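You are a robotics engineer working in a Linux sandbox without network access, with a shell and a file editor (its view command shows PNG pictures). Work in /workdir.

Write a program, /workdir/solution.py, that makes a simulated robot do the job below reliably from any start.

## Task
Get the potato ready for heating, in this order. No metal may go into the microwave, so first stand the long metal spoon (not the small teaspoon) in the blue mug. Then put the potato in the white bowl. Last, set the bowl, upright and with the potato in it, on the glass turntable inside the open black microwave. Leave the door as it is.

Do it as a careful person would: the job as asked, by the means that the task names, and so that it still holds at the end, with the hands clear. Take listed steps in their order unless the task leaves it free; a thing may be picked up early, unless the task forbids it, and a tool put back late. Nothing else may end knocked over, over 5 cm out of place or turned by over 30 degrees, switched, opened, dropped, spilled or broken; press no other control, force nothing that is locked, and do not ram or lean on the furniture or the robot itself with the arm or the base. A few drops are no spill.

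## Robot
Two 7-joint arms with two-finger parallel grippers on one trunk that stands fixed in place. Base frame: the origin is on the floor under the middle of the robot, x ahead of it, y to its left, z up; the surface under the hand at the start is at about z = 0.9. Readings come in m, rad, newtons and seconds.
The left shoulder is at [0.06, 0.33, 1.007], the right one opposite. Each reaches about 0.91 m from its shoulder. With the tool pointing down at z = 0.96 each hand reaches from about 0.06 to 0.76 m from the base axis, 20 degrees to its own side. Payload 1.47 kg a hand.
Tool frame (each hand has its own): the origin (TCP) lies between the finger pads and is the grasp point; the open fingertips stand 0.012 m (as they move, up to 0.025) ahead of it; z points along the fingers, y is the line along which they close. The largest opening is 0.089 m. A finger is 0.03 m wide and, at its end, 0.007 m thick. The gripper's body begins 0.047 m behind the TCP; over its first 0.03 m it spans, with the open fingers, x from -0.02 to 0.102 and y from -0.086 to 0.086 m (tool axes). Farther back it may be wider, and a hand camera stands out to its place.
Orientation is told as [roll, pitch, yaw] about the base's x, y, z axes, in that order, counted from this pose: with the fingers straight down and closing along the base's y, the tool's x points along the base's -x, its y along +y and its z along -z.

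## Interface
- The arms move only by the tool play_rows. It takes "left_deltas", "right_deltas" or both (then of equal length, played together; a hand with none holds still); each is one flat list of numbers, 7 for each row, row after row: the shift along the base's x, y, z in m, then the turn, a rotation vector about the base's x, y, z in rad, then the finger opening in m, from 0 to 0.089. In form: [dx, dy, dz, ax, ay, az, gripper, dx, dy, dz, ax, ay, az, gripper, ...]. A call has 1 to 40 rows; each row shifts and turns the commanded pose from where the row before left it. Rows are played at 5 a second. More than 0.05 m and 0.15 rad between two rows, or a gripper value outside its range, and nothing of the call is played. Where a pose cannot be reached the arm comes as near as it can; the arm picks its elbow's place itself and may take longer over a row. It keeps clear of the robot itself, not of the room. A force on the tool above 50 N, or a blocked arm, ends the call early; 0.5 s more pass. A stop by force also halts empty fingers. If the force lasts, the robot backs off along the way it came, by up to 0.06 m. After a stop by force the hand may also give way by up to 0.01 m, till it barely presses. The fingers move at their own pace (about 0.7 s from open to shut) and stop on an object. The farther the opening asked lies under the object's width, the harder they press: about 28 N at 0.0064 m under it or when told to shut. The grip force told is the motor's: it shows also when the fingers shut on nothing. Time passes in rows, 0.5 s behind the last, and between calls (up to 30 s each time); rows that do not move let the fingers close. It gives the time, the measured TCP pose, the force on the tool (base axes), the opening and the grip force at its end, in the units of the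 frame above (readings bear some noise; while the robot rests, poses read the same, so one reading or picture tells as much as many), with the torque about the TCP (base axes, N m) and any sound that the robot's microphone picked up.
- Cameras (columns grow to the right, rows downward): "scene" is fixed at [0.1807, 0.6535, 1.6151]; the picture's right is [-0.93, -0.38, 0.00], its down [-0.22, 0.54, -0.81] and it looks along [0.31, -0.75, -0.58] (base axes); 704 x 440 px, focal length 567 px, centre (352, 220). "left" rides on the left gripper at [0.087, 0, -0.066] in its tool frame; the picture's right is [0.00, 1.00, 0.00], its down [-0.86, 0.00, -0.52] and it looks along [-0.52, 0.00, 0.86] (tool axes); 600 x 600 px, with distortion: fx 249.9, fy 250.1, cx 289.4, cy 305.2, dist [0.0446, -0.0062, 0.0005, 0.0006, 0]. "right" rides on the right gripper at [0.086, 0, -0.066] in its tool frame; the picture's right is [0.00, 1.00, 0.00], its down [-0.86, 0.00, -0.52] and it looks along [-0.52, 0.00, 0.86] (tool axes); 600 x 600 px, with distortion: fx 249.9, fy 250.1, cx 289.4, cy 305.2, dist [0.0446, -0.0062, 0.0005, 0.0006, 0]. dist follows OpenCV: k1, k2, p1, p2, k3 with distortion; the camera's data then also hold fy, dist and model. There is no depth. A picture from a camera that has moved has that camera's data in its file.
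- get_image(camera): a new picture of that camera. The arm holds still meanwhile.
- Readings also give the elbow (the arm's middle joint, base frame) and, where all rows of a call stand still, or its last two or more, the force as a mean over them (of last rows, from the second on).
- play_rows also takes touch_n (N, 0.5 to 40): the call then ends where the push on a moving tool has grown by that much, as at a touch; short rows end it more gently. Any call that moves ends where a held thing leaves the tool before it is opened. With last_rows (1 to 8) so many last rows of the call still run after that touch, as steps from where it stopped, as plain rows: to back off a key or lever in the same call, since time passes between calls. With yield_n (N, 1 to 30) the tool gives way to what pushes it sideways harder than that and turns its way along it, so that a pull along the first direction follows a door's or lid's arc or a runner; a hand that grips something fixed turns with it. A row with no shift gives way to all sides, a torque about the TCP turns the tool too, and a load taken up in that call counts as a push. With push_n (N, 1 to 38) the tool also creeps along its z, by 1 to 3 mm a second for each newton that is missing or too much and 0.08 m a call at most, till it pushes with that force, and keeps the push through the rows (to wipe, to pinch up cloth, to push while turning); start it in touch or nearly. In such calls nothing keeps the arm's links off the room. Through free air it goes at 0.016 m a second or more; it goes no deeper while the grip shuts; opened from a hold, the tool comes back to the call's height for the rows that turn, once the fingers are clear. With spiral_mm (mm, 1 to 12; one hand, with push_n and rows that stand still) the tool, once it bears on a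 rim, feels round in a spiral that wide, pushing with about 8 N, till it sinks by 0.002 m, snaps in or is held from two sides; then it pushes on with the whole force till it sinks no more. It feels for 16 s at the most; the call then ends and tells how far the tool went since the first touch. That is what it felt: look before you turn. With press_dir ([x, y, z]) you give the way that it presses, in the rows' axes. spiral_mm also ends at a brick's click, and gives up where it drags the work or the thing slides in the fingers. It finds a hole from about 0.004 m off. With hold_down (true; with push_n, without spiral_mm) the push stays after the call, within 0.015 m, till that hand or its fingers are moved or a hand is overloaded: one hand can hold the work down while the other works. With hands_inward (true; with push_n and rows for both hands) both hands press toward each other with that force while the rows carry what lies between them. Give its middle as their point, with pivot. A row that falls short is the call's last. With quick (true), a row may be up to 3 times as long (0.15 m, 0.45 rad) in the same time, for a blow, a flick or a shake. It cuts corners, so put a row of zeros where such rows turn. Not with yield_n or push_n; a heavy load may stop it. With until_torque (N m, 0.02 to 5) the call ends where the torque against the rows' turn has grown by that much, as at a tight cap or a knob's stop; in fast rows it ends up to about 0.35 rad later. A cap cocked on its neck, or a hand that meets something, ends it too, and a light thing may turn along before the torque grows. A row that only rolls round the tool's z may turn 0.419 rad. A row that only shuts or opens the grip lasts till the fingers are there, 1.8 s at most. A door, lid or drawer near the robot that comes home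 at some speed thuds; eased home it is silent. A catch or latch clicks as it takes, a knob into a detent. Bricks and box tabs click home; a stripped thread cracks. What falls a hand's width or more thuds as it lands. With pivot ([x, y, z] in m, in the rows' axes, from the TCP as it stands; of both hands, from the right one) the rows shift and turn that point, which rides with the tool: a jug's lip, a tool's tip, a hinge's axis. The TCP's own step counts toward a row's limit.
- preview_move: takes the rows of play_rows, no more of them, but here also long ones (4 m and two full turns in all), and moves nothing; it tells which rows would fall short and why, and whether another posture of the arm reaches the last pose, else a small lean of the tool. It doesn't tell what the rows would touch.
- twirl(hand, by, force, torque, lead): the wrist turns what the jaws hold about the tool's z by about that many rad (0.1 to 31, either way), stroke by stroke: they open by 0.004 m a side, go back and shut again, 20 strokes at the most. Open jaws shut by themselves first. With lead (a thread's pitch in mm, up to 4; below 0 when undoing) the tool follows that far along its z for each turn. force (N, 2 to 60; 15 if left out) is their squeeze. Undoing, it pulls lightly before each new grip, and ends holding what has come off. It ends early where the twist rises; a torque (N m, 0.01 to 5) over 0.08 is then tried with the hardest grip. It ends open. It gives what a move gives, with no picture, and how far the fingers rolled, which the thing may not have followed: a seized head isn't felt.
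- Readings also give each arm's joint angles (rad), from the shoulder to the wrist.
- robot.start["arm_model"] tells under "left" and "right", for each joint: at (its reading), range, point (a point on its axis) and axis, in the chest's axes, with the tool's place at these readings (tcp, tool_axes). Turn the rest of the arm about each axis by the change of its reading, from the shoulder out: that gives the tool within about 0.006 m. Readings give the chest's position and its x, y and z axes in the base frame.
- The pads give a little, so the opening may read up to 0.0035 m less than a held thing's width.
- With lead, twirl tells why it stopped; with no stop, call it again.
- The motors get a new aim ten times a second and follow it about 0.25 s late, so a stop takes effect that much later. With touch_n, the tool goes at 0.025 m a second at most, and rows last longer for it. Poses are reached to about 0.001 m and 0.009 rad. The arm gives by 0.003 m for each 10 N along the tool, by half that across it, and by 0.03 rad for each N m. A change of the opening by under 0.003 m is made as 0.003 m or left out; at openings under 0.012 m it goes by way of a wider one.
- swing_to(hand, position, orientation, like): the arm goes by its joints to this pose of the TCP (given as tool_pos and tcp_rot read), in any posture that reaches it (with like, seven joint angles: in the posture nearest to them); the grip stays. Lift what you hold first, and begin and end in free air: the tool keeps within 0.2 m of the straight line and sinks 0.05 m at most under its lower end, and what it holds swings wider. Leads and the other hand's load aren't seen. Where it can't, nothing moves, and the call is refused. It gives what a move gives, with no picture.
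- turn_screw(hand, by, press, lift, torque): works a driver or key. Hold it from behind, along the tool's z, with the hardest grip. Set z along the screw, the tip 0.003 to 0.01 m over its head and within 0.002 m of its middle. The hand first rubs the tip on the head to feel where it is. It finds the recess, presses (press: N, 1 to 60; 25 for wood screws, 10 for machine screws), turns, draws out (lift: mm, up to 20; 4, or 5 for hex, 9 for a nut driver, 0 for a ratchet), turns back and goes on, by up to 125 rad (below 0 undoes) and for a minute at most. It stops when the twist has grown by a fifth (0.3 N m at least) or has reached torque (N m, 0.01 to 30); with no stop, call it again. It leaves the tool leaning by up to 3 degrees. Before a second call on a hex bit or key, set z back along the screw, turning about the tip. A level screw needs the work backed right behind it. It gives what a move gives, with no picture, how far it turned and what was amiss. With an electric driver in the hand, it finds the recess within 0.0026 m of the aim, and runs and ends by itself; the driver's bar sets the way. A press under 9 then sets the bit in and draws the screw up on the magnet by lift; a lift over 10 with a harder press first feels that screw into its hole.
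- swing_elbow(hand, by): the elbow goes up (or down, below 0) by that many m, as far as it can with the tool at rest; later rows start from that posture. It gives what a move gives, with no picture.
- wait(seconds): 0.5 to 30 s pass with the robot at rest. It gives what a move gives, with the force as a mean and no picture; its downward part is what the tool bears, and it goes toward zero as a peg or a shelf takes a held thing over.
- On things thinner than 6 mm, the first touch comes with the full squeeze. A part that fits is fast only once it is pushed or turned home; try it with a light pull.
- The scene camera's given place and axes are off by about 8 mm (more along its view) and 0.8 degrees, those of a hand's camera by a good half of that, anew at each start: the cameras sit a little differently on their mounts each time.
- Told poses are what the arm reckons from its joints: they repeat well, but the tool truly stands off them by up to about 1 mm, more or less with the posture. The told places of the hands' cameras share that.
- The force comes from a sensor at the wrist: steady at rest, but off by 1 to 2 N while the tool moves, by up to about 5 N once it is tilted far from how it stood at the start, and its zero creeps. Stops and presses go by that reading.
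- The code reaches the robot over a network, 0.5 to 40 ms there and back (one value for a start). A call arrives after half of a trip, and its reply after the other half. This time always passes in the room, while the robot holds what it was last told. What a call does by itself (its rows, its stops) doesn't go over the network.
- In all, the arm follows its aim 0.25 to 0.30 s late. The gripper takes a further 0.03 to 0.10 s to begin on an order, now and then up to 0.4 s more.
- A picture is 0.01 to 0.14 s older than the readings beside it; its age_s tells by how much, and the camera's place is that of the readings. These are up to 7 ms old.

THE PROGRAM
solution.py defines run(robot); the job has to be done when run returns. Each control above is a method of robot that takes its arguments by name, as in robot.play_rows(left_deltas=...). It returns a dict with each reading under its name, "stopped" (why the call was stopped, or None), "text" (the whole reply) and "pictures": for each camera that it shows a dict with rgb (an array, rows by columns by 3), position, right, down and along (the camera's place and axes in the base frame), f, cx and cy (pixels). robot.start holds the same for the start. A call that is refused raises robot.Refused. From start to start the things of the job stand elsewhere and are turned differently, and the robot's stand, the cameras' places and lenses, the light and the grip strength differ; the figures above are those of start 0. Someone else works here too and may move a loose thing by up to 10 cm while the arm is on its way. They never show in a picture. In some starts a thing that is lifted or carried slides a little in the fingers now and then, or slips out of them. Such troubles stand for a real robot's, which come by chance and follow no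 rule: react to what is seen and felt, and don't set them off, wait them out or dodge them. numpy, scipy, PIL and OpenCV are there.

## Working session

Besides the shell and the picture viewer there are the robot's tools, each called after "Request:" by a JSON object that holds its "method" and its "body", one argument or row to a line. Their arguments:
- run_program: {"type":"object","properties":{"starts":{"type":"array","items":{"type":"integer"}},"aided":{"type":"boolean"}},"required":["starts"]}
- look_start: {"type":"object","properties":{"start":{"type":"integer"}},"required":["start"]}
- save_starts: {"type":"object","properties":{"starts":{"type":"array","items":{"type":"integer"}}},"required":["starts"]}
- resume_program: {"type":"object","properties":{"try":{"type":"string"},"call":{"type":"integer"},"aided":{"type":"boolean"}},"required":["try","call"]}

Start 0 reads:
time: 0.0
left_tool_pos: [0.3724, 0.1186, 1.2262]
left_tcp_rot: [0.0, 0.002, -0.002]
left_force: [0.0, 0.0, 0.0]
left_moment: [0.0, 0.0, 0.0]
left_opening: 0.0887
left_gripper_force: 0.0
left_joint angles: [0.874, -0.206, -0.227, 1.492, -0.047, 1.852, -2.503]
left_elbow: [0.0631, 0.345, 1.3042]
right_tool_pos: [0.3527, -0.1702, 1.2686]
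right_tcp_rot: [0.0, 0.0, -0.002]
right_force: [0.0, 0.0, 0.0]
right_moment: [0.0, 0.0, 0.0]
right_opening: 0.0887
right_gripper_force: 0.0
right_joint angles: [1.093, -0.288, -0.419, 1.398, -0.127, 2.005, -2.505]
right_elbow: [0.0621, -0.373, 1.3021]
chest position: [-0.0001, 0.0, 1.0071]
chest axes: [[1.0, -0.0002, 0.0], [0.0002, 1.0, 0.0], [0.0, 0.0, 1.0]]
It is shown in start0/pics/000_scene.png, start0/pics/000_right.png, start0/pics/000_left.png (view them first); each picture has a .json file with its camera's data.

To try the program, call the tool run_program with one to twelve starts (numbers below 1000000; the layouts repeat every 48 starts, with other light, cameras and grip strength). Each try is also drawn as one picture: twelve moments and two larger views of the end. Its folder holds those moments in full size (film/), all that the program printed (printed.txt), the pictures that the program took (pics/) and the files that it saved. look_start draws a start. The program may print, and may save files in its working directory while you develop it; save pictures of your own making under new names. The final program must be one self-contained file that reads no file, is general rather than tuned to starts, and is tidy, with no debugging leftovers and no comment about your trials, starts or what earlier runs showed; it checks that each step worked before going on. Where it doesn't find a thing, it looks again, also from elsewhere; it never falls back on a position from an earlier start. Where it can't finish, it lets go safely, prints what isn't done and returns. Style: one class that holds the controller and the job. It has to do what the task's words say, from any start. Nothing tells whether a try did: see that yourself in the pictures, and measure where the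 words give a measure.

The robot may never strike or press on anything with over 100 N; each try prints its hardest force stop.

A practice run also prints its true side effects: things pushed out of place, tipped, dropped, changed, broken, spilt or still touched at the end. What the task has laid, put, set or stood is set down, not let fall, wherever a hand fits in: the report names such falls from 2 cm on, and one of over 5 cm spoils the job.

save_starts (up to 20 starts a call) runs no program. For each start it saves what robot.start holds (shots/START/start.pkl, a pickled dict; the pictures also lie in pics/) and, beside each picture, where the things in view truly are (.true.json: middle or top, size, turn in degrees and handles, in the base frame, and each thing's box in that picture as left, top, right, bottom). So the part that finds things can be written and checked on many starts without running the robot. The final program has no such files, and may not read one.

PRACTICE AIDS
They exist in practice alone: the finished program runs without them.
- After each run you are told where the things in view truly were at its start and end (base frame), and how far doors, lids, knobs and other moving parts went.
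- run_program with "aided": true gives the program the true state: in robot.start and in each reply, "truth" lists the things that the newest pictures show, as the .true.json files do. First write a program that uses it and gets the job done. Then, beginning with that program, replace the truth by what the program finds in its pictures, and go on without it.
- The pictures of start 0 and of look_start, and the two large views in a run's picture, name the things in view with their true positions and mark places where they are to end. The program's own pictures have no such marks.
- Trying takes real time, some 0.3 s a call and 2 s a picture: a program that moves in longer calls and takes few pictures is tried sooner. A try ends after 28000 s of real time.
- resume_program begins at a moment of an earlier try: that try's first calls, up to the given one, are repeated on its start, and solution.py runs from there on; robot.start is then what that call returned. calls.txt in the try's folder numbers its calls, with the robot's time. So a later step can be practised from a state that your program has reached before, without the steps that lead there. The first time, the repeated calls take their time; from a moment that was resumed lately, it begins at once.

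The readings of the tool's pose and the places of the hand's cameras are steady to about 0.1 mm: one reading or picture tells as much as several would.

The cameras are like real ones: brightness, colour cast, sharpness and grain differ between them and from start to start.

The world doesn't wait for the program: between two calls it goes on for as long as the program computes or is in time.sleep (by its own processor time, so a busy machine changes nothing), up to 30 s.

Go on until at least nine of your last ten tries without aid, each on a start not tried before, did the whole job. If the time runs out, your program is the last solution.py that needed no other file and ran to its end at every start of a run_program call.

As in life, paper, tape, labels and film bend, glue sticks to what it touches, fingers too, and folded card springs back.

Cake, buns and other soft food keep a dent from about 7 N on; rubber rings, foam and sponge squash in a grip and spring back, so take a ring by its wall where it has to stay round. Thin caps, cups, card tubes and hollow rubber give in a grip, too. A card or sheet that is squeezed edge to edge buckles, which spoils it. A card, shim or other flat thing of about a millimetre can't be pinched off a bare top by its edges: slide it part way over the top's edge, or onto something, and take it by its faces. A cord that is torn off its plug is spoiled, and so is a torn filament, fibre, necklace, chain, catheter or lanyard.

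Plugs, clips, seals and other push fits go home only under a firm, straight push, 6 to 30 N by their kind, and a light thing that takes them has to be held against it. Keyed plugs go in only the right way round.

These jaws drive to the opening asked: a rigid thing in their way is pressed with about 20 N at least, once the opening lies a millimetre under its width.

```bash
cd /workdir; ls -laR . | head -50; cat start0/pics/*.json; nproc; free -g; python3 -c "import cv2, scipy, numpy; print(cv2.__version__, scipy.__version__, numpy.__version__)"; pip list 2>/dev/null
```

```text
.:
total 16
drwxr-xr-x  4 agent agent 4096 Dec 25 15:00 .
drwxr-xr-x 22 root  root  4096 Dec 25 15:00 ..
drwxr-xr-x  2 agent agent 4096 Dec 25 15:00 pics
drwxr-xr-x  3 agent agent 4096 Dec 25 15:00 start0

./pics:
total 8
drwxr-xr-x 2 agent agent 4096 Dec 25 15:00 .
drwxr-xr-x 4 agent agent 4096 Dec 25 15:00 ..

./start0:
total 12
drwxr-xr-x 3 agent agent 4096 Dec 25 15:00 .
drwxr-xr-x 4 agent agent 4096 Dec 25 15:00 ..
drwxr-xr-x 2 agent agent 4096 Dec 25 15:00 pics

./start0/pics:
total 1304
drwxr-xr-x 2 agent agent   4096 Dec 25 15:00 .
drwxr-xr-x 3 agent agent   4096 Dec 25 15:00 ..
-rw-r--r-- 1 agent agent    274 Jan  1  1970 000_left.json
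-rw-r--r-- 1 agent agent 421717 Jan  1  1970 000_left.png
-rw-r--r-- 1 agent agent    274 Jan  1  1970 000_right.json
-rw-r--r-- 1 agent agent 450929 Jan  1  1970 000_right.png
-rw-r--r-- 1 agent agent    199 Jan  1  1970 000_scene.json
-rw-r--r-- 1 agent agent 435491 Jan  1  1970 000_scene.png
{"position": [0.2867, 0.1184, 1.2932], "right": [0.0022, 1.0, 0.0005], "down": [0.8568, -0.0021, 0.5156], "along": [0.5156, -0.0007, -0.8568], "f": 249.9, "cx": 289.4, "cy": 305.2, "fy": 250.1, "dist": [0.0446, -0.0062, 0.0005, 0.0006, 0], "model": "radial", "age_s": 0.088}{"position": [0.2663, -0.1699, 1.3349], "right": [0.0009, 1.0, -0.0005], "down": [0.856, -0.0006, 0.5171], "along": [0.5171, -0.0009, -0.856], "f": 249.9, "cx": 289.4, "cy": 305.2, "fy": 250.1, "dist": [0.0446, -0.0062, 0.0005, 0.0006, 0], "model": "radial", "age_s": 0.088}{"position": [0.1807, 0.6535, 1.6151], "right": [-0.9261, -0.3772, 0.0], "down": [-0.2203, 0.5408, -0.8118], "along": [0.3062, -0.7518, -0.5839], "f": 567.1, "cx": 352.0, "cy": 220.0, "age_s": 0.106}2
               total        used        free      shared  buff/cache   available
Mem:               3           0           3           0           0           3
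Swap:              0           0           0
4.12.0 1.16.1 2.3.5
```

View /workdir/start0/pics/000_scene.png

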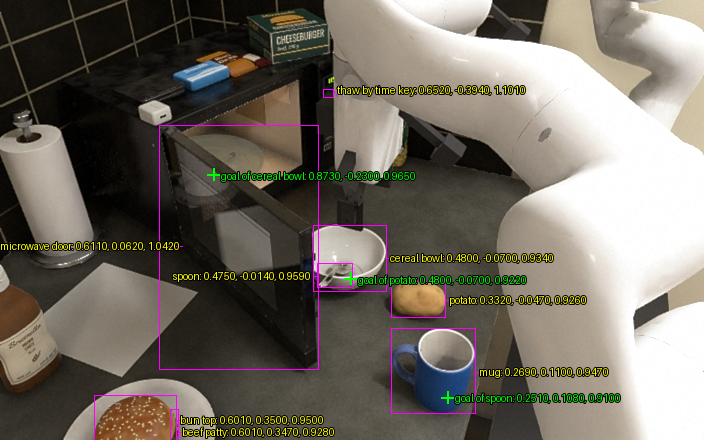

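View /workdir/start0/pics/000_right.png

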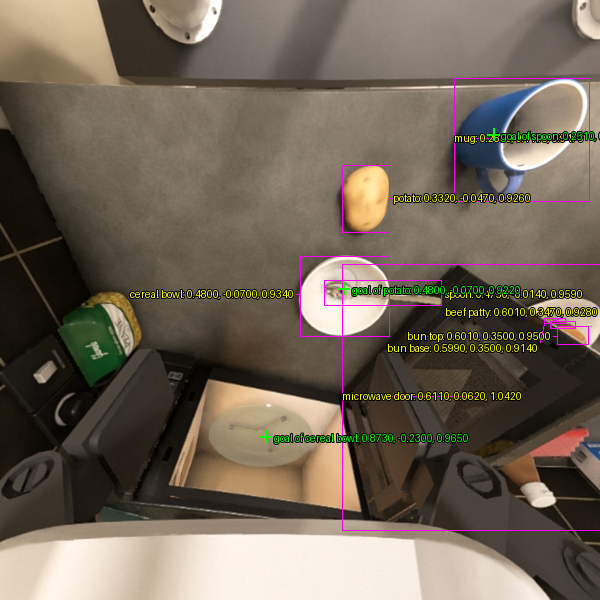

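View /workdir/start0/pics/000_left.png

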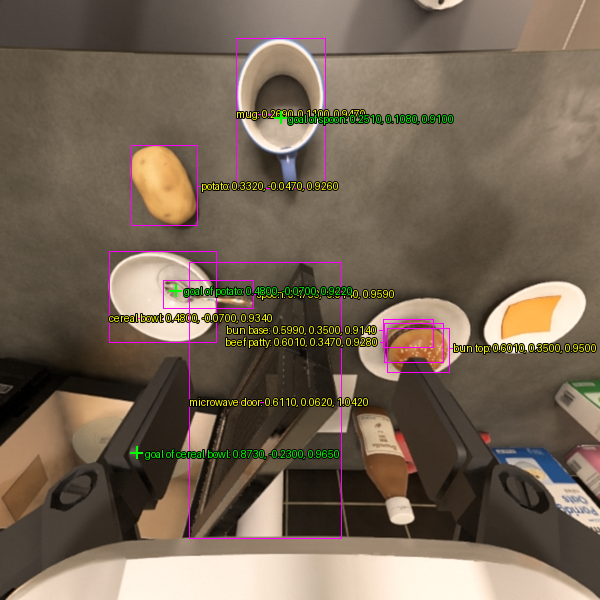

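Request:
{"method": "save_starts", "body": {
  "starts": [0,1,2,3,4,5,6,7,8,9,10,11,12,13,14,15,16,17,18,19]
}}

```text
shots/0: start.pkl, pics/000_scene.true.json, pics/000_right.true.json, pics/000_left.true.json
shots/1: start.pkl, pics/000_scene.true.json, pics/000_right.true.json, pics/000_left.true.json
shots/2: start.pkl, pics/000_scene.true.json, pics/000_right.true.json, pics/000_left.true.json
start 3: the simulator could not run this start; take another
shots/4: start.pkl, pics/000_scene.true.json, pics/000_right.true.json, pics/000_left.true.json
shots/5: start.pkl, pics/000_scene.true.json, pics/000_right.true.json, pics/000_left.true.json
start 6: the simulator could not run this start; take another
shots/7: start.pkl, pics/000_scene.true.json, pics/000_right.true.json, pics/000_left.true.json
shots/8: start.pkl, pics/000_scene.true.json, pics/000_right.true.json, pics/000_left.true.json
shots/9: start.pkl, pics/000_scene.true.json, pics/000_right.true.json, pics/000_left.true.json
shots/10: start.pkl, pics/000_scene.true.json, pics/000_right.true.json, pics/000_left.true.json
shots/11: start.pkl, pics/000_scene.true.json, pics/000_right.true.json, pics/000_left.true.json
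shots/12: start.pkl, pics/000_scene.true.json, pics/000_right.true.json, pics/000_left.true.json
shots/13: start.pkl, pics/000_scene.true.json, pics/000_right.true.json, pics/000_left.true.json
shots/14: start.pkl, pics/000_scene.true.json, pics/000_right.true.json, pics/000_left.true.json
shots/15: start.pkl, pics/000_scene.true.json, pics/000_right.true.json, pics/000_left.true.json
shots/16: start.pkl, pics/000_scene.true.json, pics/000_right.true.json, pics/000_left.true.json
shots/17: start.pkl, pics/000_scene.true.json, pics/000_right.true.json, pics/000_left.true.json
shots/18: start.pkl, pics/000_scene.true.json, pics/000_right.true.json, pics/000_left.true.json
shots/19: start.pkl, pics/000_scene.true.json, pics/000_right.true.json, pics/000_left.true.json
```

Request:
{"method": "save_starts", "body": {
  "starts": [20,21,22,23,24,25,26,27,28,29,30,31,32,33,34,35,36,37,38,39]
}}

```text
shots/20: start.pkl, pics/000_scene.true.json, pics/000_right.true.json, pics/000_left.true.json
shots/21: start.pkl, pics/000_scene.true.json, pics/000_right.true.json, pics/000_left.true.json
shots/22: start.pkl, pics/000_scene.true.json, pics/000_right.true.json, pics/000_left.true.json
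shots/23: start.pkl, pics/000_scene.true.json, pics/000_right.true.json, pics/000_left.true.json
shots/24: start.pkl, pics/000_scene.true.json, pics/000_right.true.json, pics/000_left.true.json
shots/25: start.pkl, pics/000_scene.true.json, pics/000_right.true.json, pics/000_left.true.json
shots/26: start.pkl, pics/000_scene.true.json, pics/000_right.true.json, pics/000_left.true.json
shots/27: start.pkl, pics/000_scene.true.json, pics/000_right.true.json, pics/000_left.true.json
shots/28: start.pkl, pics/000_scene.true.json, pics/000_right.true.json, pics/000_left.true.json
shots/29: start.pkl, pics/000_scene.true.json, pics/000_right.true.json, pics/000_left.true.json
shots/30: start.pkl, pics/000_scene.true.json, pics/000_right.true.json, pics/000_left.true.json
shots/31: start.pkl, pics/000_scene.true.json, pics/000_right.true.json, pics/000_left.true.json
shots/32: start.pkl, pics/000_scene.true.json, pics/000_right.true.json, pics/000_left.true.json
shots/33: start.pkl, pics/000_scene.true.json, pics/000_right.true.json, pics/000_left.true.json
shots/34: start.pkl, pics/000_scene.true.json, pics/000_right.true.json, pics/000_left.true.json
shots/35: start.pkl, pics/000_scene.true.json, pics/000_right.true.json, pics/000_left.true.json
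shots/36: start.pkl, pics/000_scene.true.json, pics/000_right.true.json, pics/000_left.true.json
shots/37: start.pkl, pics/000_scene.true.json, pics/000_right.true.json, pics/000_left.true.json
shots/38: start.pkl, pics/000_scene.true.json, pics/000_right.true.json, pics/000_left.true.json
shots/39: start.pkl, pics/000_scene.true.json, pics/000_right.true.json, pics/000_left.true.json
```

```bash
cd /workdir; ls -R shots/0; cat shots/0/pics/*.true.json; python3 -c "
import pickle
d=pickle.load(open('shots/0/start.pkl','rb'))
for k,v in d.items():
    if k=='pictures':
        for c,p in v.items(): print(c,{a:(b if a!='rgb' else b.shape) for a,b in p.items()})
    else: print(repr(k),v)
"
```

```text
shots/0:
pics
start.pkl

shots/0/pics:
000_left.json
000_left.png
000_left.true.json
000_right.json
000_right.png
000_right.true.json
000_scene.json
000_scene.png
000_scene.true.json
{"time_s": 0.0, "things": [{"name": "spoon", "centre": [0.475, -0.014, 0.959], "size": [0.189, 0.039, 0.018], "yaw": -81.0, "tilt": 33, "foot_top_z": [0.9, 1.018], "handles": [[0.471, 0.008, 0.973]], "box": [163, 280, 253, 308]}, {"name": "mug", "centre": [0.269, 0.11, 0.947], "size": [0.116, 0.078, 0.095], "yaw": 8.0, "tilt": 0, "foot_top_z": [0.9, 0.995], "handles": [[0.322, 0.118, 0.955]], "box": [236, 38, 325, 188]}, {"name": "potato", "centre": [0.332, -0.047, 0.926], "size": [0.091, 0.066, 0.053], "yaw": -166.0, "tilt": 0, "foot_top_z": [0.9, 0.953], "box": [131, 145, 197, 225]}, {"name": "cereal bowl", "centre": [0.48, -0.07, 0.934], "size": [0.15, 0.148, 0.068], "yaw": -90.0, "tilt": 0, "foot_top_z": [0.9, 0.968], "box": [109, 251, 216, 342]}, {"name": "microwave cavity", "top": [0.873, -0.23, 0.965], "size": [0.216, 0.216], "yaw": -106.0}, {"name": "microwave door", "centre": [0.611, 0.062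, 1.042], "handles": [[0.446, 0.142, 1.062]], "moves": "turns", "axis": [0.0, 0.0, -1.0], "pivot": [0.772, -0.018, 0.912], "now": 100.0, "shut_open": [0.0, 100.0], "box": [189, 262, 341, 538]}, {"name": "thaw by time key", "centre": [0.652, -0.394, 1.101], "handles": [[0.65, -0.393, 1.101]], "moves": "slides", "axis": [0.96, -0.28, 0.0], "now": -0.0, "shut_open": [0.0, 0.001]}, {"name": "bun top", "centre": [0.601, 0.35, 0.95], "corners": [[0.652, 0.35, 0.943], [0.609, 0.399, 0.943], [0.551, 0.35, 0.943], [0.609, 0.301, 0.943]], "top_z": 0.97, "box": [387, 328, 449, 372]}, {"name": "beef patty", "centre": [0.601, 0.347, 0.928], "corners": [[0.636, 0.31, 0.926], [0.626, 0.393, 0.927], [0.56, 0.383, 0.927], [0.566, 0.314, 0.93]], "top_z": 0.934, "box": [384, 323, 443, 362]}, {"name": "bun base", "centre": [0.599, 0.35, 0.914], "corners": [[0.649, 0.362, 0.918], [0.588, 0.398, 0.918], [0.551, 0.338, 0.918], [0.612, 0.302, 0.917]], "top_z": 0.922, "box": [383, 319, 433, 347]}]}{"time_s": 0.0, "things": [{"name": "spoon", "centre": [0.475, -0.014, 0.959], "size": [0.189, 0.039, 0.018], "yaw": -81.0, "tilt": 33, "foot_top_z": [0.9, 1.018], "handles": [[0.471, 0.008, 0.973]], "box": [324, 280, 441, 305]}, {"name": "mug", "centre": [0.269, 0.11, 0.947], "size": [0.116, 0.078, 0.095], "yaw": 8.0, "tilt": 0, "foot_top_z": [0.9, 0.995], "handles": [[0.322, 0.118, 0.955]], "box": [454, 78, 589, 201]}, {"name": "potato", "centre": [0.332, -0.047, 0.926], "size": [0.091, 0.066, 0.053], "yaw": -166.0, "tilt": 0, "foot_top_z": [0.9, 0.953], "box": [342, 165, 389, 232]}, {"name": "cereal bowl", "centre": [0.48, -0.07, 0.934], "size": [0.15, 0.148, 0.068], "yaw": -90.0, "tilt": 0, "foot_top_z": [0.9, 0.968], "box": [300, 256, 389, 336]}, {"name": "microwave cavity", "top": [0.873, -0.23,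 0.965], "size": [0.216, 0.216], "yaw": -106.0}, {"name": "microwave door", "centre": [0.611, 0.062, 1.042], "handles": [[0.446, 0.142, 1.062]], "moves": "turns", "axis": [0.0, 0.0, -1.0], "pivot": [0.772, -0.018, 0.912], "now": 100.0, "shut_open": [0.0, 100.0], "box": [342, 264, 608, 530]}, {"name": "thaw by time key", "centre": [0.652, -0.394, 1.101], "handles": [[0.65, -0.393, 1.101]], "moves": "slides", "axis": [0.96, -0.28, 0.0], "now": -0.0, "shut_open": [0.0, 0.001]}, {"name": "bun top", "centre": [0.601, 0.35, 0.95], "corners": [[0.652, 0.35, 0.943], [0.609, 0.399, 0.943], [0.551, 0.35, 0.943], [0.609, 0.301, 0.943]], "top_z": 0.97, "box": [557, 326, 588, 344]}, {"name": "beef patty", "centre": [0.601, 0.347, 0.928], "corners": [[0.636, 0.31, 0.926], [0.626, 0.393, 0.927], [0.56, 0.383, 0.927], [0.566, 0.314, 0.93]], "top_z": 0.934, "box": [550, 321, 575, 328]}, {"name": "bun base", "centre": [0.599, 0.35, 0.914], "corners": [[0.649, 0.362, 0.918], [0.588, 0.398, 0.918], [0.551, 0.338, 0.918], [0.612, 0.302, 0.917]], "top_z": 0.922, "box": [544, 318, 565, 323]}]}{"time_s": 0.0, "things": [{"name": "spoon", "centre": [0.475, -0.014, 0.959], "size": [0.189, 0.039, 0.018], "yaw": -81.0, "tilt": 33, "foot_top_z": [0.9, 1.018], "handles": [[0.471, 0.008, 0.973]], "box": [317, 263, 352, 287]}, {"name": "mug", "centre": [0.269, 0.11, 0.947], "size": [0.116, 0.078, 0.095], "yaw": 8.0, "tilt": 0, "foot_top_z": [0.9, 0.995], "handles": [[0.322, 0.118, 0.955]], "box": [391, 328, 475, 413]}, {"name": "potato", "centre": [0.332, -0.047, 0.926], "size": [0.091, 0.066, 0.053], "yaw": -166.0, "tilt": 0, "foot_top_z": [0.9, 0.953], "box": [391, 281, 445, 317]}, {"name": "cereal bowl", "centre": [0.48, -0.07, 0.934], "size": [0.15, 0.148, 0.068], "yaw": -90.0, "tilt": 0, "foot_top_z":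 [0.9, 0.968], "box": [313, 225, 386, 291]}, {"name": "microwave cavity", "top": [0.873, -0.23, 0.965], "size": [0.216, 0.216], "yaw": -106.0}, {"name": "microwave door", "centre": [0.611, 0.062, 1.042], "handles": [[0.446, 0.142, 1.062]], "moves": "turns", "axis": [0.0, 0.0, -1.0], "pivot": [0.772, -0.018, 0.912], "now": 100.0, "shut_open": [0.0, 100.0], "box": [159, 125, 318, 369]}, {"name": "thaw by time key", "centre": [0.652, -0.394, 1.101], "handles": [[0.65, -0.393, 1.101]], "moves": "slides", "axis": [0.96, -0.28, 0.0], "now": -0.0, "shut_open": [0.0, 0.001], "box": [323, 89, 333, 97]}, {"name": "bun top", "centre": [0.601, 0.35, 0.95], "corners": [[0.652, 0.35, 0.943], [0.609, 0.399, 0.943], [0.551, 0.35, 0.943], [0.609, 0.301, 0.943]], "top_z": 0.97, "box": [94, 395, 176, 440]}, {"name": "beef patty", "centre": [0.601, 0.347, 0.928], "corners": [[0.636, 0.31, 0.926], [0.626, 0.393, 0.927], [0.56, 0.383, 0.927], [0.566, 0.314, 0.93]], "top_z": 0.934, "box": [170, 409, 178, 440]}, {"name": "bun base", "centre": [0.599, 0.35, 0.914], "corners": [[0.649, 0.362, 0.918], [0.588, 0.398, 0.918], [0.551, 0.338, 0.918], [0.612, 0.302, 0.917]], "top_z": 0.922}]}'stopped' None
'text' time: 0.0
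left_tool_pos: [0.3724, 0.1186, 1.2262]
left_tcp_rot: [0.0, 0.002, -0.002]
left_force: [0.0, 0.0, 0.0]
left_moment: [0.0, 0.0, 0.0]
left_opening: 0.0887
left_gripper_force: 0.0
left_joint angles: [0.874, -0.206, -0.227, 1.492, -0.047, 1.852, -2.503]
left_elbow: [0.0631, 0.345, 1.3042]
right_tool_pos: [0.3527, -0.1702, 1.2686]
right_tcp_rot: [0.0, 0.0, -0.002]
right_force: [0.0, 0.0, 0.0]
right_moment: [0.0, 0.0, 0.0]
right_opening: 0.0887
right_gripper_force: 0.0
right_joint angles: [1.093, -0.288, -0.419, 1.398, -0.127, 2.005, -2.505]
right_elbow: [0.0621, -0.373, 1.3021]
chest position: [-0.0001, 0.0, 1.0071]
chest axes: [[1.0, -0.0002, 0.0], [0.0002, 1.0, 0.0], [0.0, 0.0, 1.0]]
'time' 0.0
'left_tool_pos' [0.3724, 0.1186, 1.2262]
'left_tcp_rot' [0.0, 0.002, -0.002]
'left_force' [0.0, 0.0, 0.0]
'left_moment' [0.0, 0.0, 0.0]
'left_opening' 0.0887
'left_gripper_force' 0.0
'left_joint angles' [0.874, -0.206, -0.227, 1.492, -0.047, 1.852, -2.503]
'left_elbow' [0.0631, 0.345, 1.3042]
'right_tool_pos' [0.3527, -0.1702, 1.2686]
'right_tcp_rot' [0.0, 0.0, -0.002]
'right_force' [0.0, 0.0, 0.0]
'right_moment' [0.0, 0.0, 0.0]
'right_opening' 0.0887
'right_gripper_force' 0.0
'right_joint angles' [1.093, -0.288, -0.419, 1.398, -0.127, 2.005, -2.505]
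'right_elbow' [0.0621, -0.373, 1.3021]
'chest position' [-0.0001, 0.0, 1.0071]
'chest axes' [[1.0, -0.0002, 0.0], [0.0002, 1.0, 0.0], [0.0, 0.0, 1.0]]
scene {'position': array([0.1807, 0.6535, 1.6151]), 'right': array([-0.9261, -0.3772,  0.    ]), 'down': array([-0.2203,  0.5408, -0.8118]), 'along': array([ 0.3062, -0.7518, -0.5839]), 'f': 567.1, 'cx': 352.0, 'cy': 220.0, 'age_s': 0.106, 'rgb': (440, 704, 3)}
right {'position': array([ 0.2663, -0.1699,  1.3349]), 'right': array([ 9.e-04,  1.e+00, -5.e-04]), 'down': array([ 8.560e-01, -6.000e-04,  5.171e-01]), 'along': array([ 0.5171, -0.0009, -0.856 ]), 'f': 249.9, 'cx': 289.4, 'cy': 305.2, 'fy': 250.1, 'dist': array([ 0.0446, -0.0062,  0.0005,  0.0006,  0.    ]), 'model': 'radial', 'age_s': 0.088, 'rgb': (600, 600, 3)}
left {'position': array([0.2867, 0.1184, 1.2932]), 'right': array([2.2e-03, 1.0e+00, 5.0e-04]), 'down': array([ 0.8568, -0.0021,  0.5156]), 'along': array([ 5.156e-01, -7.000e-04, -8.568e-01]), 'f': 249.9, 'cx': 289.4, 'cy': 305.2, 'fy': 250.1, 'dist': array([ 0.0446, -0.0062,  0.0005,  0.0006,  0.    ]), 'model': 'radial', 'age_s': 0.088, 'rgb': (600, 600, 3)}
'arm_model' {'left': {'at': [0.87493, -0.2056, -0.22602, 1.49156, -0.04695, 1.85162, -2.5028], 'range': [[-3.05433, 3.05433], [-2.02458, 2.05949], [-3.05433, 3.05433], [-0.05236, 3.15905], [-3.05433, 3.05433], [-1.65806, 3.10669], [-3.05433, 3.05433]], 'point': [[0.06, 0.33, 0.0], [0.06, 0.33, 0.0], [0.0217, 0.3759, 0.2868], [0.0628, 0.345, 0.2973], [0.3119, 0.164, 0.4661], [0.3119, 0.164, 0.4661], [0.3727, 0.1186, 0.369]], 'axis': [[0.0, 0.0, -1.0], [0.7675, 0.641, 0.0], [0.1308, -0.1566, -0.979], [0.6073, 0.7931, -0.0457], [-0.7708, 0.5743, -0.2757], [0.5976, 0.8018, -0.0006], [0.0015, -0.0004, 1.0]], 'slides': [False, False, False, False, False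, False, False], 'tcp': [0.3724, 0.1187, 0.2192], 'tool_axes': [[-1.0, 0.0018, 0.0015], [0.0018, 1.0, 0.0004], [-0.0015, 0.0004, -1.0]]}, 'right': {'at': [1.09293, -0.28763, -0.41818, 1.39783, -0.12793, 2.00469, -2.5049], 'range': [[-3.05433, 3.05433], [-2.02458, 2.05949], [-3.05433, 3.05433], [-0.05236, 3.15905], [-3.05433, 3.05433], [-1.65806, 3.10669], [-3.05433, 3.05433]], 'point': [[0.06, -0.33, 0.0], [0.06, -0.33, 0.0], [0.0218, -0.4038, 0.281], [0.0619, -0.3728, 0.2946], [0.2917, -0.2152, 0.5083], [0.2917, -0.2152, 0.5083], [0.3528, -0.1701, 0.4113]], 'axis': [[0.0, 0.0, 1.0], [-0.8879, 0.46, 0.0], [-0.1305, -0.2519, 0.9589], [-0.6323, 0.7661, 0.1152], [0.7298, 0.5391, 0.4204], [-0.594, 0.8045, -0.0005], [0.0003, -0.0005, -1.0]], 'slides': [False, False, False, False, False, False, False], 'tcp': [0.3529, -0.1702, 0.2615], 'tool_axes': [[-1.0, 0.0007, -0.0003], [0.0007, 1.0, -0.0005], [0.0003, -0.0005, -1.0]]}}
```

Request:
{"method": "save_starts", "body": {
  "starts": [40,41,42,43,44,45,46,47,48,49,50,51,54,96,99,102]
}}

```text
shots/40: start.pkl, pics/000_scene.true.json, pics/000_right.true.json, pics/000_left.true.json
shots/41: start.pkl, pics/000_scene.true.json, pics/000_right.true.json, pics/000_left.true.json
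shots/42: start.pkl, pics/000_scene.true.json, pics/000_right.true.json, pics/000_left.true.json
shots/43: start.pkl, pics/000_scene.true.json, pics/000_right.true.json, pics/000_left.true.json
shots/44: start.pkl, pics/000_scene.true.json, pics/000_right.true.json, pics/000_left.true.json
shots/45: start.pkl, pics/000_scene.true.json, pics/000_right.true.json, pics/000_left.true.json
shots/46: start.pkl, pics/000_scene.true.json, pics/000_right.true.json, pics/000_left.true.json
shots/47: start.pkl, pics/000_scene.true.json, pics/000_right.true.json, pics/000_left.true.json
shots/48: start.pkl, pics/000_scene.true.json, pics/000_right.true.json, pics/000_left.true.json
shots/49: start.pkl, pics/000_scene.true.json, pics/000_right.true.json, pics/000_left.true.json
shots/50: start.pkl, pics/000_scene.true.json, pics/000_right.true.json, pics/000_left.true.json
start 51: the simulator could not run this start; take another
start 54: the simulator could not run this start; take another
shots/96: start.pkl, pics/000_scene.true.json, pics/000_right.true.json, pics/000_left.true.json
start 99: the simulator could not run this start; take another
start 102: the simulator could not run this start; take another
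```

```bash
cd /workdir; mkdir -p dev; cat > dev/truth.py <<'E'
import json,glob,os,pickle
def truth(s):
    T={}
    for f in glob.glob(f'/workdir/shots/{s}/pics/*.true.json'):
        for t in json.load(open(f))['things']: T[t['name']]=t
    return T
def start(s): return pickle.load(open(f'/workdir/shots/{s}/start.pkl','rb'))
def starts(): return sorted(int(x) for x in os.listdir('/workdir/shots') if os.path.exists(f'/workdir/shots/{x}/start.pkl'))
E
cd dev; python3 -c "
from truth import *
names=set()
for s in starts():
    T=truth(s); names|=set(T)
    d=start(s)
    print(s,'L',d['left_tool_pos'],'R',d['right_tool_pos'],d['chest position'], d['pictures']['scene']['position'])
    for n in ['spoon','mug','potato','cereal bowl']:
        t=T.get(n)
        print('   ',n,t and (t['centre'],t['size'],t['yaw'],t['tilt'],t['foot_top_z']))
    t=T.get('microwave cavity'); print('    cav',t and (t['top'],t['size'],t['yaw']), T.get('microwave door',{}).get('pivot'),T.get('microwave door',{}).get('now'))
print(names)
" | head -150
```

```text
0 L [0.3724, 0.1186, 1.2262] R [0.3527, -0.1702, 1.2686] [-0.0001, 0.0, 1.0071] [0.1807 0.6535 1.6151]
    spoon ([0.475, -0.014, 0.959], [0.189, 0.039, 0.018], -81.0, 33, [0.9, 1.018])
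    mug ([0.269, 0.11, 0.947], [0.116, 0.078, 0.095], 8.0, 0, [0.9, 0.995])
    potato ([0.332, -0.047, 0.926], [0.091, 0.066, 0.053], -166.0, 0, [0.9, 0.953])
    cereal bowl ([0.48, -0.07, 0.934], [0.15, 0.148, 0.068], -90.0, 0, [0.9, 0.968])
    cav ([0.873, -0.23, 0.965], [0.216, 0.216], -106.0) [0.772, -0.018, 0.912] 100.0
1 L [0.3751, 0.1124, 1.1859] R [0.2897, -0.1365, 1.3041] [-0.0001, -0.0001, 1.007] [0.1496 0.7045 1.6141]
    spoon ([0.525, -0.014, 0.959], [0.189, 0.039, 0.018], -81.0, 33, [0.9, 1.018])
    mug ([0.301, -0.036, 0.947], [0.116, 0.078, 0.095], -132.0, 0, [0.9, 0.995])
    potato ([0.282, 0.102, 0.926], [0.091, 0.066, 0.053], -85.0, 0, [0.9, 0.953])
    cereal bowl ([0.53, -0.07, 0.934], [0.15, 0.148, 0.068], -90.0, 0, [0.9, 0.968])
    cav ([0.923, -0.23, 0.965], [0.216, 0.216], -106.0) [0.822, -0.018, 0.912] 100.0
2 L [0.2946, 0.1244, 1.264] R [0.3519, -0.1727, 1.241] [0.0001, 0.0001, 1.007] [0.3294 0.7243 1.7071]
    spoon ([0.525, 0.036, 0.959], [0.189, 0.039, 0.018], -81.0, 33, [0.9, 1.018])
    mug ([0.381, 0.173, 0.947], [0.116, 0.078, 0.095], -22.0, 0, [0.9, 0.995])
    potato ([0.345, -0.245, 0.926], [0.091, 0.066, 0.053], -104.0, 8, [0.894, 0.959])
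    cereal bowl ([0.53, -0.02, 0.934], [0.15, 0.148, 0.068], -90.0, 0, [0.9, 0.968])
    cav ([0.923, -0.18, 0.965], [0.216, 0.216], -106.0) [0.822, 0.032, 0.912] 100.0
4 L [0.3169, 0.0466, 1.1859] R [0.3434, -0.1891, 1.211] [0.0, 0.0001, 1.007] [0.1379 0.5666 1.5925]
    spoon ([0.475, -0.014, 0.959], [0.189, 0.039, 0.018], -81.0, 33, [0.9, 1.018])
    mug ([0.347, 0.098, 0.947], [0.116, 0.078, 0.095], -138.0, 0, [0.9, 0.995])
    potato ([0.414, -0.302, 0.926], [0.091, 0.066, 0.053], 135.0, 0, [0.9, 0.953])
    cereal bowl ([0.48, -0.07, 0.934], [0.15, 0.148, 0.068], -90.0, 0, [0.9, 0.968])
    cav ([0.873, -0.23, 0.965], [0.216, 0.216], -106.0) [0.772, -0.018, 0.912] 100.0
5 L [0.3747, 0.1134, 1.2314] R [0.2673, -0.1774, 1.2542] [-0.0, 0.0001, 1.0071] [0.1916 0.9277 1.8369]
    spoon ([0.525, 0.036, 0.959], [0.189, 0.039, 0.018], -81.0, 33, [0.9, 1.018])
    mug ([0.321, 0.095, 0.947], [0.116, 0.078, 0.095], 103.0, 0, [0.9, 0.995])
    potato ([0.402, -0.186, 0.926], [0.091, 0.066, 0.053], 174.0, 0, [0.9, 0.953])
    cereal bowl ([0.53, -0.02, 0.934], [0.15, 0.148, 0.068], -90.0, 0, [0.9, 0.968])
    cav ([0.923, -0.18, 0.965], [0.216, 0.216], -106.0) [0.822, 0.033, 0.912] 100.0
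7 L [0.3162, 0.052, 1.2325] R [0.2748, -0.1652, 1.3105] [-0.0, 0.0001, 1.0072] [0.2538 0.8485 2.0099]
    spoon ([0.525, -0.014, 0.959], [0.189, 0.039, 0.018], -81.0, 33, [0.9, 1.018])
    mug ([0.333, 0.05, 0.947], [0.116, 0.078, 0.095], -2.0, 0, [0.9, 0.995])
    potato ([0.277, -0.236, 0.926], [0.091, 0.066, 0.053], -93.0, 0, [0.9, 0.953])
    cereal bowl ([0.53, -0.07, 0.934], [0.15, 0.148, 0.068], -90.0, 0, [0.9, 0.968])
    cav ([0.923, -0.23, 0.965], [0.216, 0.216], -106.0) [0.822, -0.018, 0.912] 100.0
8 L [0.3909, 0.022, 1.2768] R [0.3038, -0.247, 1.2287] [0.0001, 0.0002, 1.007] [0.2815 0.8643 1.9618]
    spoon ([0.525, -0.064, 0.959], [0.189, 0.039, 0.018], -81.0, 33, [0.9, 1.018])
    mug ([0.354, 0.054, 0.947], [0.116, 0.078, 0.095], -56.0, 0, [0.9, 0.995])
    potato ([0.342, -0.245, 0.926], [0.091, 0.066, 0.053], 152.0, 0, [0.9, 0.953])
    cereal bowl ([0.53, -0.12, 0.934], [0.15, 0.148, 0.068], -90.0, 0, [0.9, 0.968])
    cav ([0.923, -0.28, 0.965], [0.216, 0.216], -106.0) [0.822, -0.068, 0.912] 100.0
9 L [0.3166, 0.0534, 1.2248] R [0.3328, -0.2057, 1.2712] [0.0, 0.0001, 1.007] [0.2074 0.5752 1.7312]
    spoon ([0.525, -0.014, 0.959], [0.189, 0.039, 0.018], -81.0, 33, [0.9, 1.018])
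    mug ([0.433, 0.122, 0.947], [0.116, 0.078, 0.095], 158.0, 0, [0.9, 0.995])
    potato ([0.37, -0.293, 0.926], [0.091, 0.066, 0.053], 103.0, 0, [0.9, 0.953])
    cereal bowl ([0.53, -0.07, 0.934], [0.15, 0.148, 0.068], -90.0, 0, [0.9, 0.968])
    cav ([0.923, -0.23, 0.965], [0.216, 0.216], -106.0) [0.822, -0.018, 0.912] 100.0
10 L [0.3209, -0.0088, 1.1862] R [0.2717, -0.2824, 1.2685] [-0.0, -0.0001, 1.007] [ 0.8175 -0.2073  2.0648]
    spoon ([0.525, -0.114, 0.959], [0.189, 0.039, 0.018], -81.0, 33, [0.9, 1.018])
    mug ([0.411, -0.015, 0.947], [0.116, 0.078, 0.095], 8.0, 0, [0.9, 0.995])
    potato ([0.328, -0.366, 0.926], [0.091, 0.066, 0.053], -123.0, 0, [0.9, 0.953])
    cereal bowl ([0.53, -0.17, 0.934], [0.15, 0.148, 0.068], -90.0, 0, [0.9, 0.968])
    cav ([0.923, -0.33, 0.965], [0.216, 0.216], -106.0) [0.822, -0.117, 0.912] 100.0
11 L [0.3634, 0.1459, 1.2201] R [0.3367, -0.1989, 1.2449] [0.0001, 0.0001, 1.0071] [-0.2269  1.1096  2.2167]
    spoon ([0.475, 0.036, 0.959], [0.189, 0.039, 0.018], -81.0, 33, [0.9, 1.018])
    mug ([0.386, 0.161, 0.947], [0.116, 0.078, 0.095], 4.0, 0, [0.9, 0.995])
    potato ([0.241, -0.152, 0.926], [0.091, 0.066, 0.053], -119.0, 0, [0.9, 0.953])
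    cereal bowl ([0.48, -0.02, 0.934], [0.15, 0.148, 0.068], -90.0, 0, [0.9, 0.968])
    cav ([0.873, -0.18, 0.965], [0.216, 0.216], -106.0) [0.772, 0.032, 0.912] 100.0
12 L [0.3878, 0.0588, 1.2287] R [0.3173, -0.2283, 1.2556] [0.0001, 0.0001, 1.007] [0.2449 0.8608 1.9435]
    spoon ([0.525, -0.014, 0.959], [0.189, 0.039, 0.018], -81.0, 33, [0.9, 1.018])
    mug ([0.303, 0.101, 0.947], [0.116, 0.078, 0.095], 144.0, 0, [0.9, 0.995])
    potato ([0.394, -0.293, 0.926], [0.091, 0.066, 0.053], -169.0, 0, [0.9, 0.953])
    cereal bowl ([0.53, -0.07, 0.934], [0.15, 0.148, 0.068], -90.0, 0, [0.9, 0.968])
    cav ([0.923, -0.23, 0.965], [0.216, 0.216], -106.0) [0.822, -0.017, 0.912] 100.0
13 L [0.3151, 0.0569, 1.2331] R [0.3334, -0.2051, 1.2583] [0.0001, 0.0, 1.0071] [0.3818 0.4715 1.8882]
    spoon ([0.525, -0.014, 0.959], [0.189, 0.039, 0.018], -81.0, 33, [0.9, 1.018])
    mug ([0.317, 0.136, 0.947], [0.116, 0.078, 0.095], 145.0, 0, [0.9, 0.995])
    potato ([0.388, -0.184, 0.926], [0.091, 0.066, 0.053], -105.0, 0, [0.9, 0.953])
    cereal bowl ([0.53, -0.07, 0.934], [0.15, 0.148, 0.068], -90.0, 0, [0.9, 0.968])
    cav ([0.923, -0.23, 0.965], [0.216, 0.216], -106.0) [0.822, -0.018, 0.912] 100.0
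14 L [0.3791, 0.0997, 1.2333] R [0.2789, -0.1577, 1.3074] [-0.0001, 0.0001, 1.0068] [0.2269 0.6251 2.2104]
    spoon ([0.525, -0.014, 0.959], [0.189, 0.039, 0.018], -81.0, 33, [0.9, 1.018])
    mug ([0.305, 0.091, 0.947], [0.116, 0.078, 0.095], -134.0, 0, [0.9, 0.995])
    potato ([0.342, -0.129, 0.926], [0.091, 0.066, 0.053], 136.0, 0, [0.9, 0.953])
    cereal bowl ([0.53, -0.07, 0.934], [0.15, 0.148, 0.068], -90.0, 0, [0.9, 0.968])
    cav ([0.923, -0.23, 0.965], [0.216, 0.216], -106.0) [0.822, -0.018, 0.912] 100.0
15 L [0.5298, 0.0657, 1.1861] R [0.2986, -0.2525, 1.2939] [0.0, 0.0001, 1.0069] [ 0.709  -0.3275  2.0925]
    spoon ([0.525, -0.064, 0.959], [0.189, 0.039, 0.018], -81.0, 33, [0.9, 1.018])
    mug ([0.454, 0.09, 0.947], [0.116, 0.078, 0.095], 57.0, 0, [0.9, 0.995])
    potato ([0.358, -0.119, 0.926], [0.091, 0.066, 0.053], 75.0, 0, [0.9, 0.953])
    cereal bowl ([0.53, -0.12, 0.934], [0.15, 0.148, 0.068], -90.0, 0, [0.9, 0.968])
    cav ([0.923, -0.28, 0.965], [0.216, 0.216], -106.0) [0.822, -0.068, 0.912] 100.0
16 L [0.3676, 0.1352, 1.186] R [0.3217, -0.2232, 1.2777] [0.0001, -0.0, 1.0073] [ 0.6621 -0.3092  2.0894]
    spoon ([0.475, -0.014, 0.959], [0.189, 0.039, 0.018], -81.0, 33, [0.9, 1.018])
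    mug ([0.347, 0.085, 0.947], [0.116, 0.078, 0.095], 90.0, 0, [0.9, 0.995])
    potato ([0.246, -0.049, 0.926], [0.091, 0.066, 0.053], 93.0, 0, [0.9, 0.953])
    cereal bowl ([0.48, -0.07, 0.934], [0.15, 0.148, 0.068], -90.0, 0, [0.9, 0.968])
    cav ([0.873, -0.23, 0.965], [0.216, 0.216], -106.0) [0.772, -0.017, 0.912] 100.0
17 L [0.3756, 0.1111, 1.2083] R [0.3544, -0.1687, 1.2411] [0.0002, 0.0001, 1.0071] [0.3987 0.6086 1.7816]
    spoon ([0.475, 0.036, 0.959], [0.189, 0.039, 0.018], -81.0, 33, [0.9, 1.018])
    mug ([0.312, 0.088, 0.947], [0.116, 0.078, 0.095], 71.0, 0, [0.9, 0.995])
    potato ([0.311, -0.15, 0.926], [0.091, 0.066, 0.053], 152.0, 0, [0.9, 0.953])
    cereal bowl ([0.48, -0.02, 0.934], [0.15, 0.148, 0.068], -90.0, 0, [0.9, 0.968])
    cav ([0.873, -0.18, 0.965], [0.216, 0.216], -106.0) [0.772, 0.033, 0.912] 100.0
18 L [0.3125, 0.0705, 1.269] R [0.3264, -0.2167, 1.2791] [0.0, -0.0001, 1.0071] [0.3441 0.6608 1.6914]
    spoon ([0.525, 0.036, 0.959], [0.189, 0.039, 0.018], -81.0, 33, [0.9, 1.018])
    mug ([0.289, 0.053, 0.947], [0.116, 0.078, 0.095], 75.0, 0, [0.9, 0.995])
    potato ([0.343, -0.101, 0.926], [0.091, 0.066, 0.053], 157.0, 0, [0.9, 0.953])
    cereal bowl ([0.53, -0.02, 0.934], [0.15, 0.148, 0.068], -90.0, 0, [0.9, 0.968])
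    cav ([0.923, -0.18, 0.965], [0.216, 0.216], -106.0) [0.822, 0.032, 0.912] 100.0
19 L [0.3866, 0.0617, 1.2223] R [0.2515, -0.198, 1.3088] [0.0, -0.0, 1.0069] [0.1822 0.5278 1.5582]
    spoon ([0.525, -0.014, 0.959], [0.189, 0.039, 0.018], -81.0, 33, [0.9, 1.018])
    mug ([0.344, 0.041, 0.947], [0.116, 0.078, 0.095], 1.0, 0, [0.9, 0.995])
    potato ([0.491, -0.22, 0.926], [0.091, 0.066, 0.053], -173.0, 0, [0.9, 0.953])
    cereal bowl ([0.53, -0.07, 0.934], [0.15, 0.148, 0.068], -90.0, 0, [0.9, 0.968])
    cav ([0.923, -0.23, 0.965], [0.216, 0.216], -106.0) [0.822, -0.018, 0.912] 100.0
20 L [0.311, 0.077, 1.2372] R [0.327, -0.3301, 1.2297] [-0.0, 0.0, 1.007] [0.1902 0.6464 1.5485]
    spoon ([0.525, 0.036, 0.959], [0.189, 0.039, 0.018], -81.0, 33, [0.9, 1.018])
    mug ([0.316, 0.177, 0.947], [0.116, 0.078, 0.095], -164.0, 0, [0.9, 0.995])
    potato ([0.479, -0.158, 0.926], [0.091, 0.066, 0.053], -157.0, 0, [0.9, 0.953])
    cereal bowl ([0.53, -0.02, 0.934], [0.15, 0.148, 0.068], -90.0, 0, [0.9, 0.968])
    cav ([0.923, -0.18, 0.965], [0.216, 0.216], -106.0) [0.822, 0.033, 0.912] 100.0
21 L [0.3907, 0.0275, 1.2823] R [0.2822, -0.2718, 1.2695] [-0.0001, -0.0001, 1.007] [ 0.6864 -0.2206  2.0863]
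    spoon ([0.525, -0.114, 0.959], [0.189, 0.039, 0.018], -81.0, 33, [0.9, 1.018])
    mug ([0.312, -0.072, 0.947], [0.116, 0.078, 0.095], 51.0, 0, [0.9, 0.995])
    potato ([0.351, -0.394, 0.926], [0.091, 0.066, 0.053], 117.0, 0, [0.9, 0.953])
    cereal bowl ([0.53, -0.17, 0.934], [0.15, 0.148, 0.068], -90.0, 0, [0.9, 0.968])
    cav ([0.923, -0.33, 0.965], [0.216, 0.216], -106.0) [0.822, -0.118, 0.912] 100.0
22 L [0.3156, 0.0559, 1.2515] R [0.3387, -0.1965, 1.2138] [-0.0001, 0.0, 1.0071] [0.1845 0.6109 1.7182]
    spoon ([0.475, -0.014, 0.959], [0.189, 0.039, 0.018], -81.0, 33, [0.9, 1.018])
    mug ([0.333, 0.108, 0.947], [0.116, 0.078, 0.095], 159.0, 0, [0.9, 0.995])
    potato ([0.287, -0.069, 0.926], [0.091, 0.066, 0.053], 67.0, 0, [0.9, 0.953])
    cereal bowl ([0.48, -0.07, 0.934], [0.15, 0.148, 0.068], -90.0, 0, [0.9, 0.968])
    cav ([0.873, -0.23, 0.965], [0.216, 0.216], -106.0) [0.772, -0.018, 0.912] 100.0
23 L [0.3436, 0.4059, 1.1862] R [0.2799, -0.3686, 1.3017] [0.0001, -0.0001, 1.0071] [ 0.9476 -0.2053  2.1374]
    spoon ([0.475, -0.164, 0.959], [0.189, 0.039, 0.018], -81.0, 33, [0.9, 1.018])
    mug ([0.54, 0.72, 0.947], [0.116, 0.078, 0.095], 70.0, 0, [0.9, 0.995])
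    potato ([0.291, -0.39, 0.926], [0.091, 0.066, 0.053], -161.0, 0, [0.9, 0.953])
    cereal bowl ([0.48, -0.22, 0.934], [0.15, 0.148, 0.068], -90.0, 0, [0.9, 0.968])
    cav ([0.873, -0.38, 0.965], [0.216, 0.216], -106.0) None None
24 L [0.3735, 0.1187, 1.1865] R [0.2603, -0.1861, 1.2949] [-0.0001, -0.0, 1.0069] [0.1557 0.6374 1.6217]
    spoon ([0.475, 0.036, 0.959], [0.189, 0.039, 0.018], -81.0, 33, [0.9, 1.018])
    mug ([0.313, 0.06, 0.947], [0.116, 0.078, 0.095], 166.0, 0, [0.9, 0.995])
    potato ([0.308, -0.282, 0.926], [0.091, 0.066, 0.053], -100.0, 8, [0.894, 0.959])
    cereal bowl ([0.48, -0.02, 0.934], [0.15, 0.148, 0.068], -90.0, 0, [0.9, 0.968])
    cav ([0.873, -0.18, 0.965], [0.216, 0.216], -106.0) [0.772, 0.032, 0.912] 100.0
25 L [0.3089, 0.0867, 1.2675] R [0.2796, -0.157, 1.301] [-0.0, 0.0, 1.007] [0.0993 0.5047 1.7321]
    spoon ([0.475, -0.014, 0.959], [0.189, 0.039, 0.018], -81.0, 33, [0.9, 1.018])
    mug ([0.341, 0.043, 0.947], [0.116, 0.078, 0.095], -98.0, 0, [0.9, 0.995])
    potato ([0.309, -0.129, 0.926], [0.091, 0.066, 0.053], 18.0, 0, [0.9, 0.953])
    cereal bowl ([0.48, -0.07, 0.934], [0.15, 0.148, 0.068], -90.0, 0, [0.9, 0.968])
    cav ([0.873, -0.23, 0.965], [0.216, 0.216], -106.0) [0.772, -0.018, 0.912] 100.0
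26 L [0.2996, 0.1142, 1.2625] R [0.2984, -0.1165, 1.2868] [-0.0, 0.0, 1.007] [0.1796 0.5829 1.8331]
    spoon ([0.475, 0.036, 0.959], [0.189, 0.039, 0.018], -81.0, 33, [0.9, 1.018])
    mug ([0.295, 0.161, 0.947], [0.116, 0.078, 0.095], 47.0, 0, [0.9, 0.995])
    potato ([0.278, -0.071, 0.926], [0.091, 0.066, 0.053], 24.0, 0, [0.9, 0.953])
    cereal bowl ([0.48, -0.02, 0.934], [0.15, 0.148, 0.068], -90.0, 0, [0.9, 0.968])
    cav ([0.873, -0.18, 0.965], [0.216, 0.216], -106.0) [0.772, 0.032, 0.912] 100.0Traceback (most recent call last):
  File "<string>", line 10, in <module>
    print('   ',n,t and (t['centre'],t['size'],t['yaw'],t['tilt'],t['foot_top_z']))
    ~~~~~^^^^^^^^^^^^^^^^^^^^^^^^^^^^^^^^^^^^^^^^^^^^^^^^^^^^^^^^^^^^^^^^^^^^^^^^^^
BrokenPipeError: [Errno 32] Broken pipe
```

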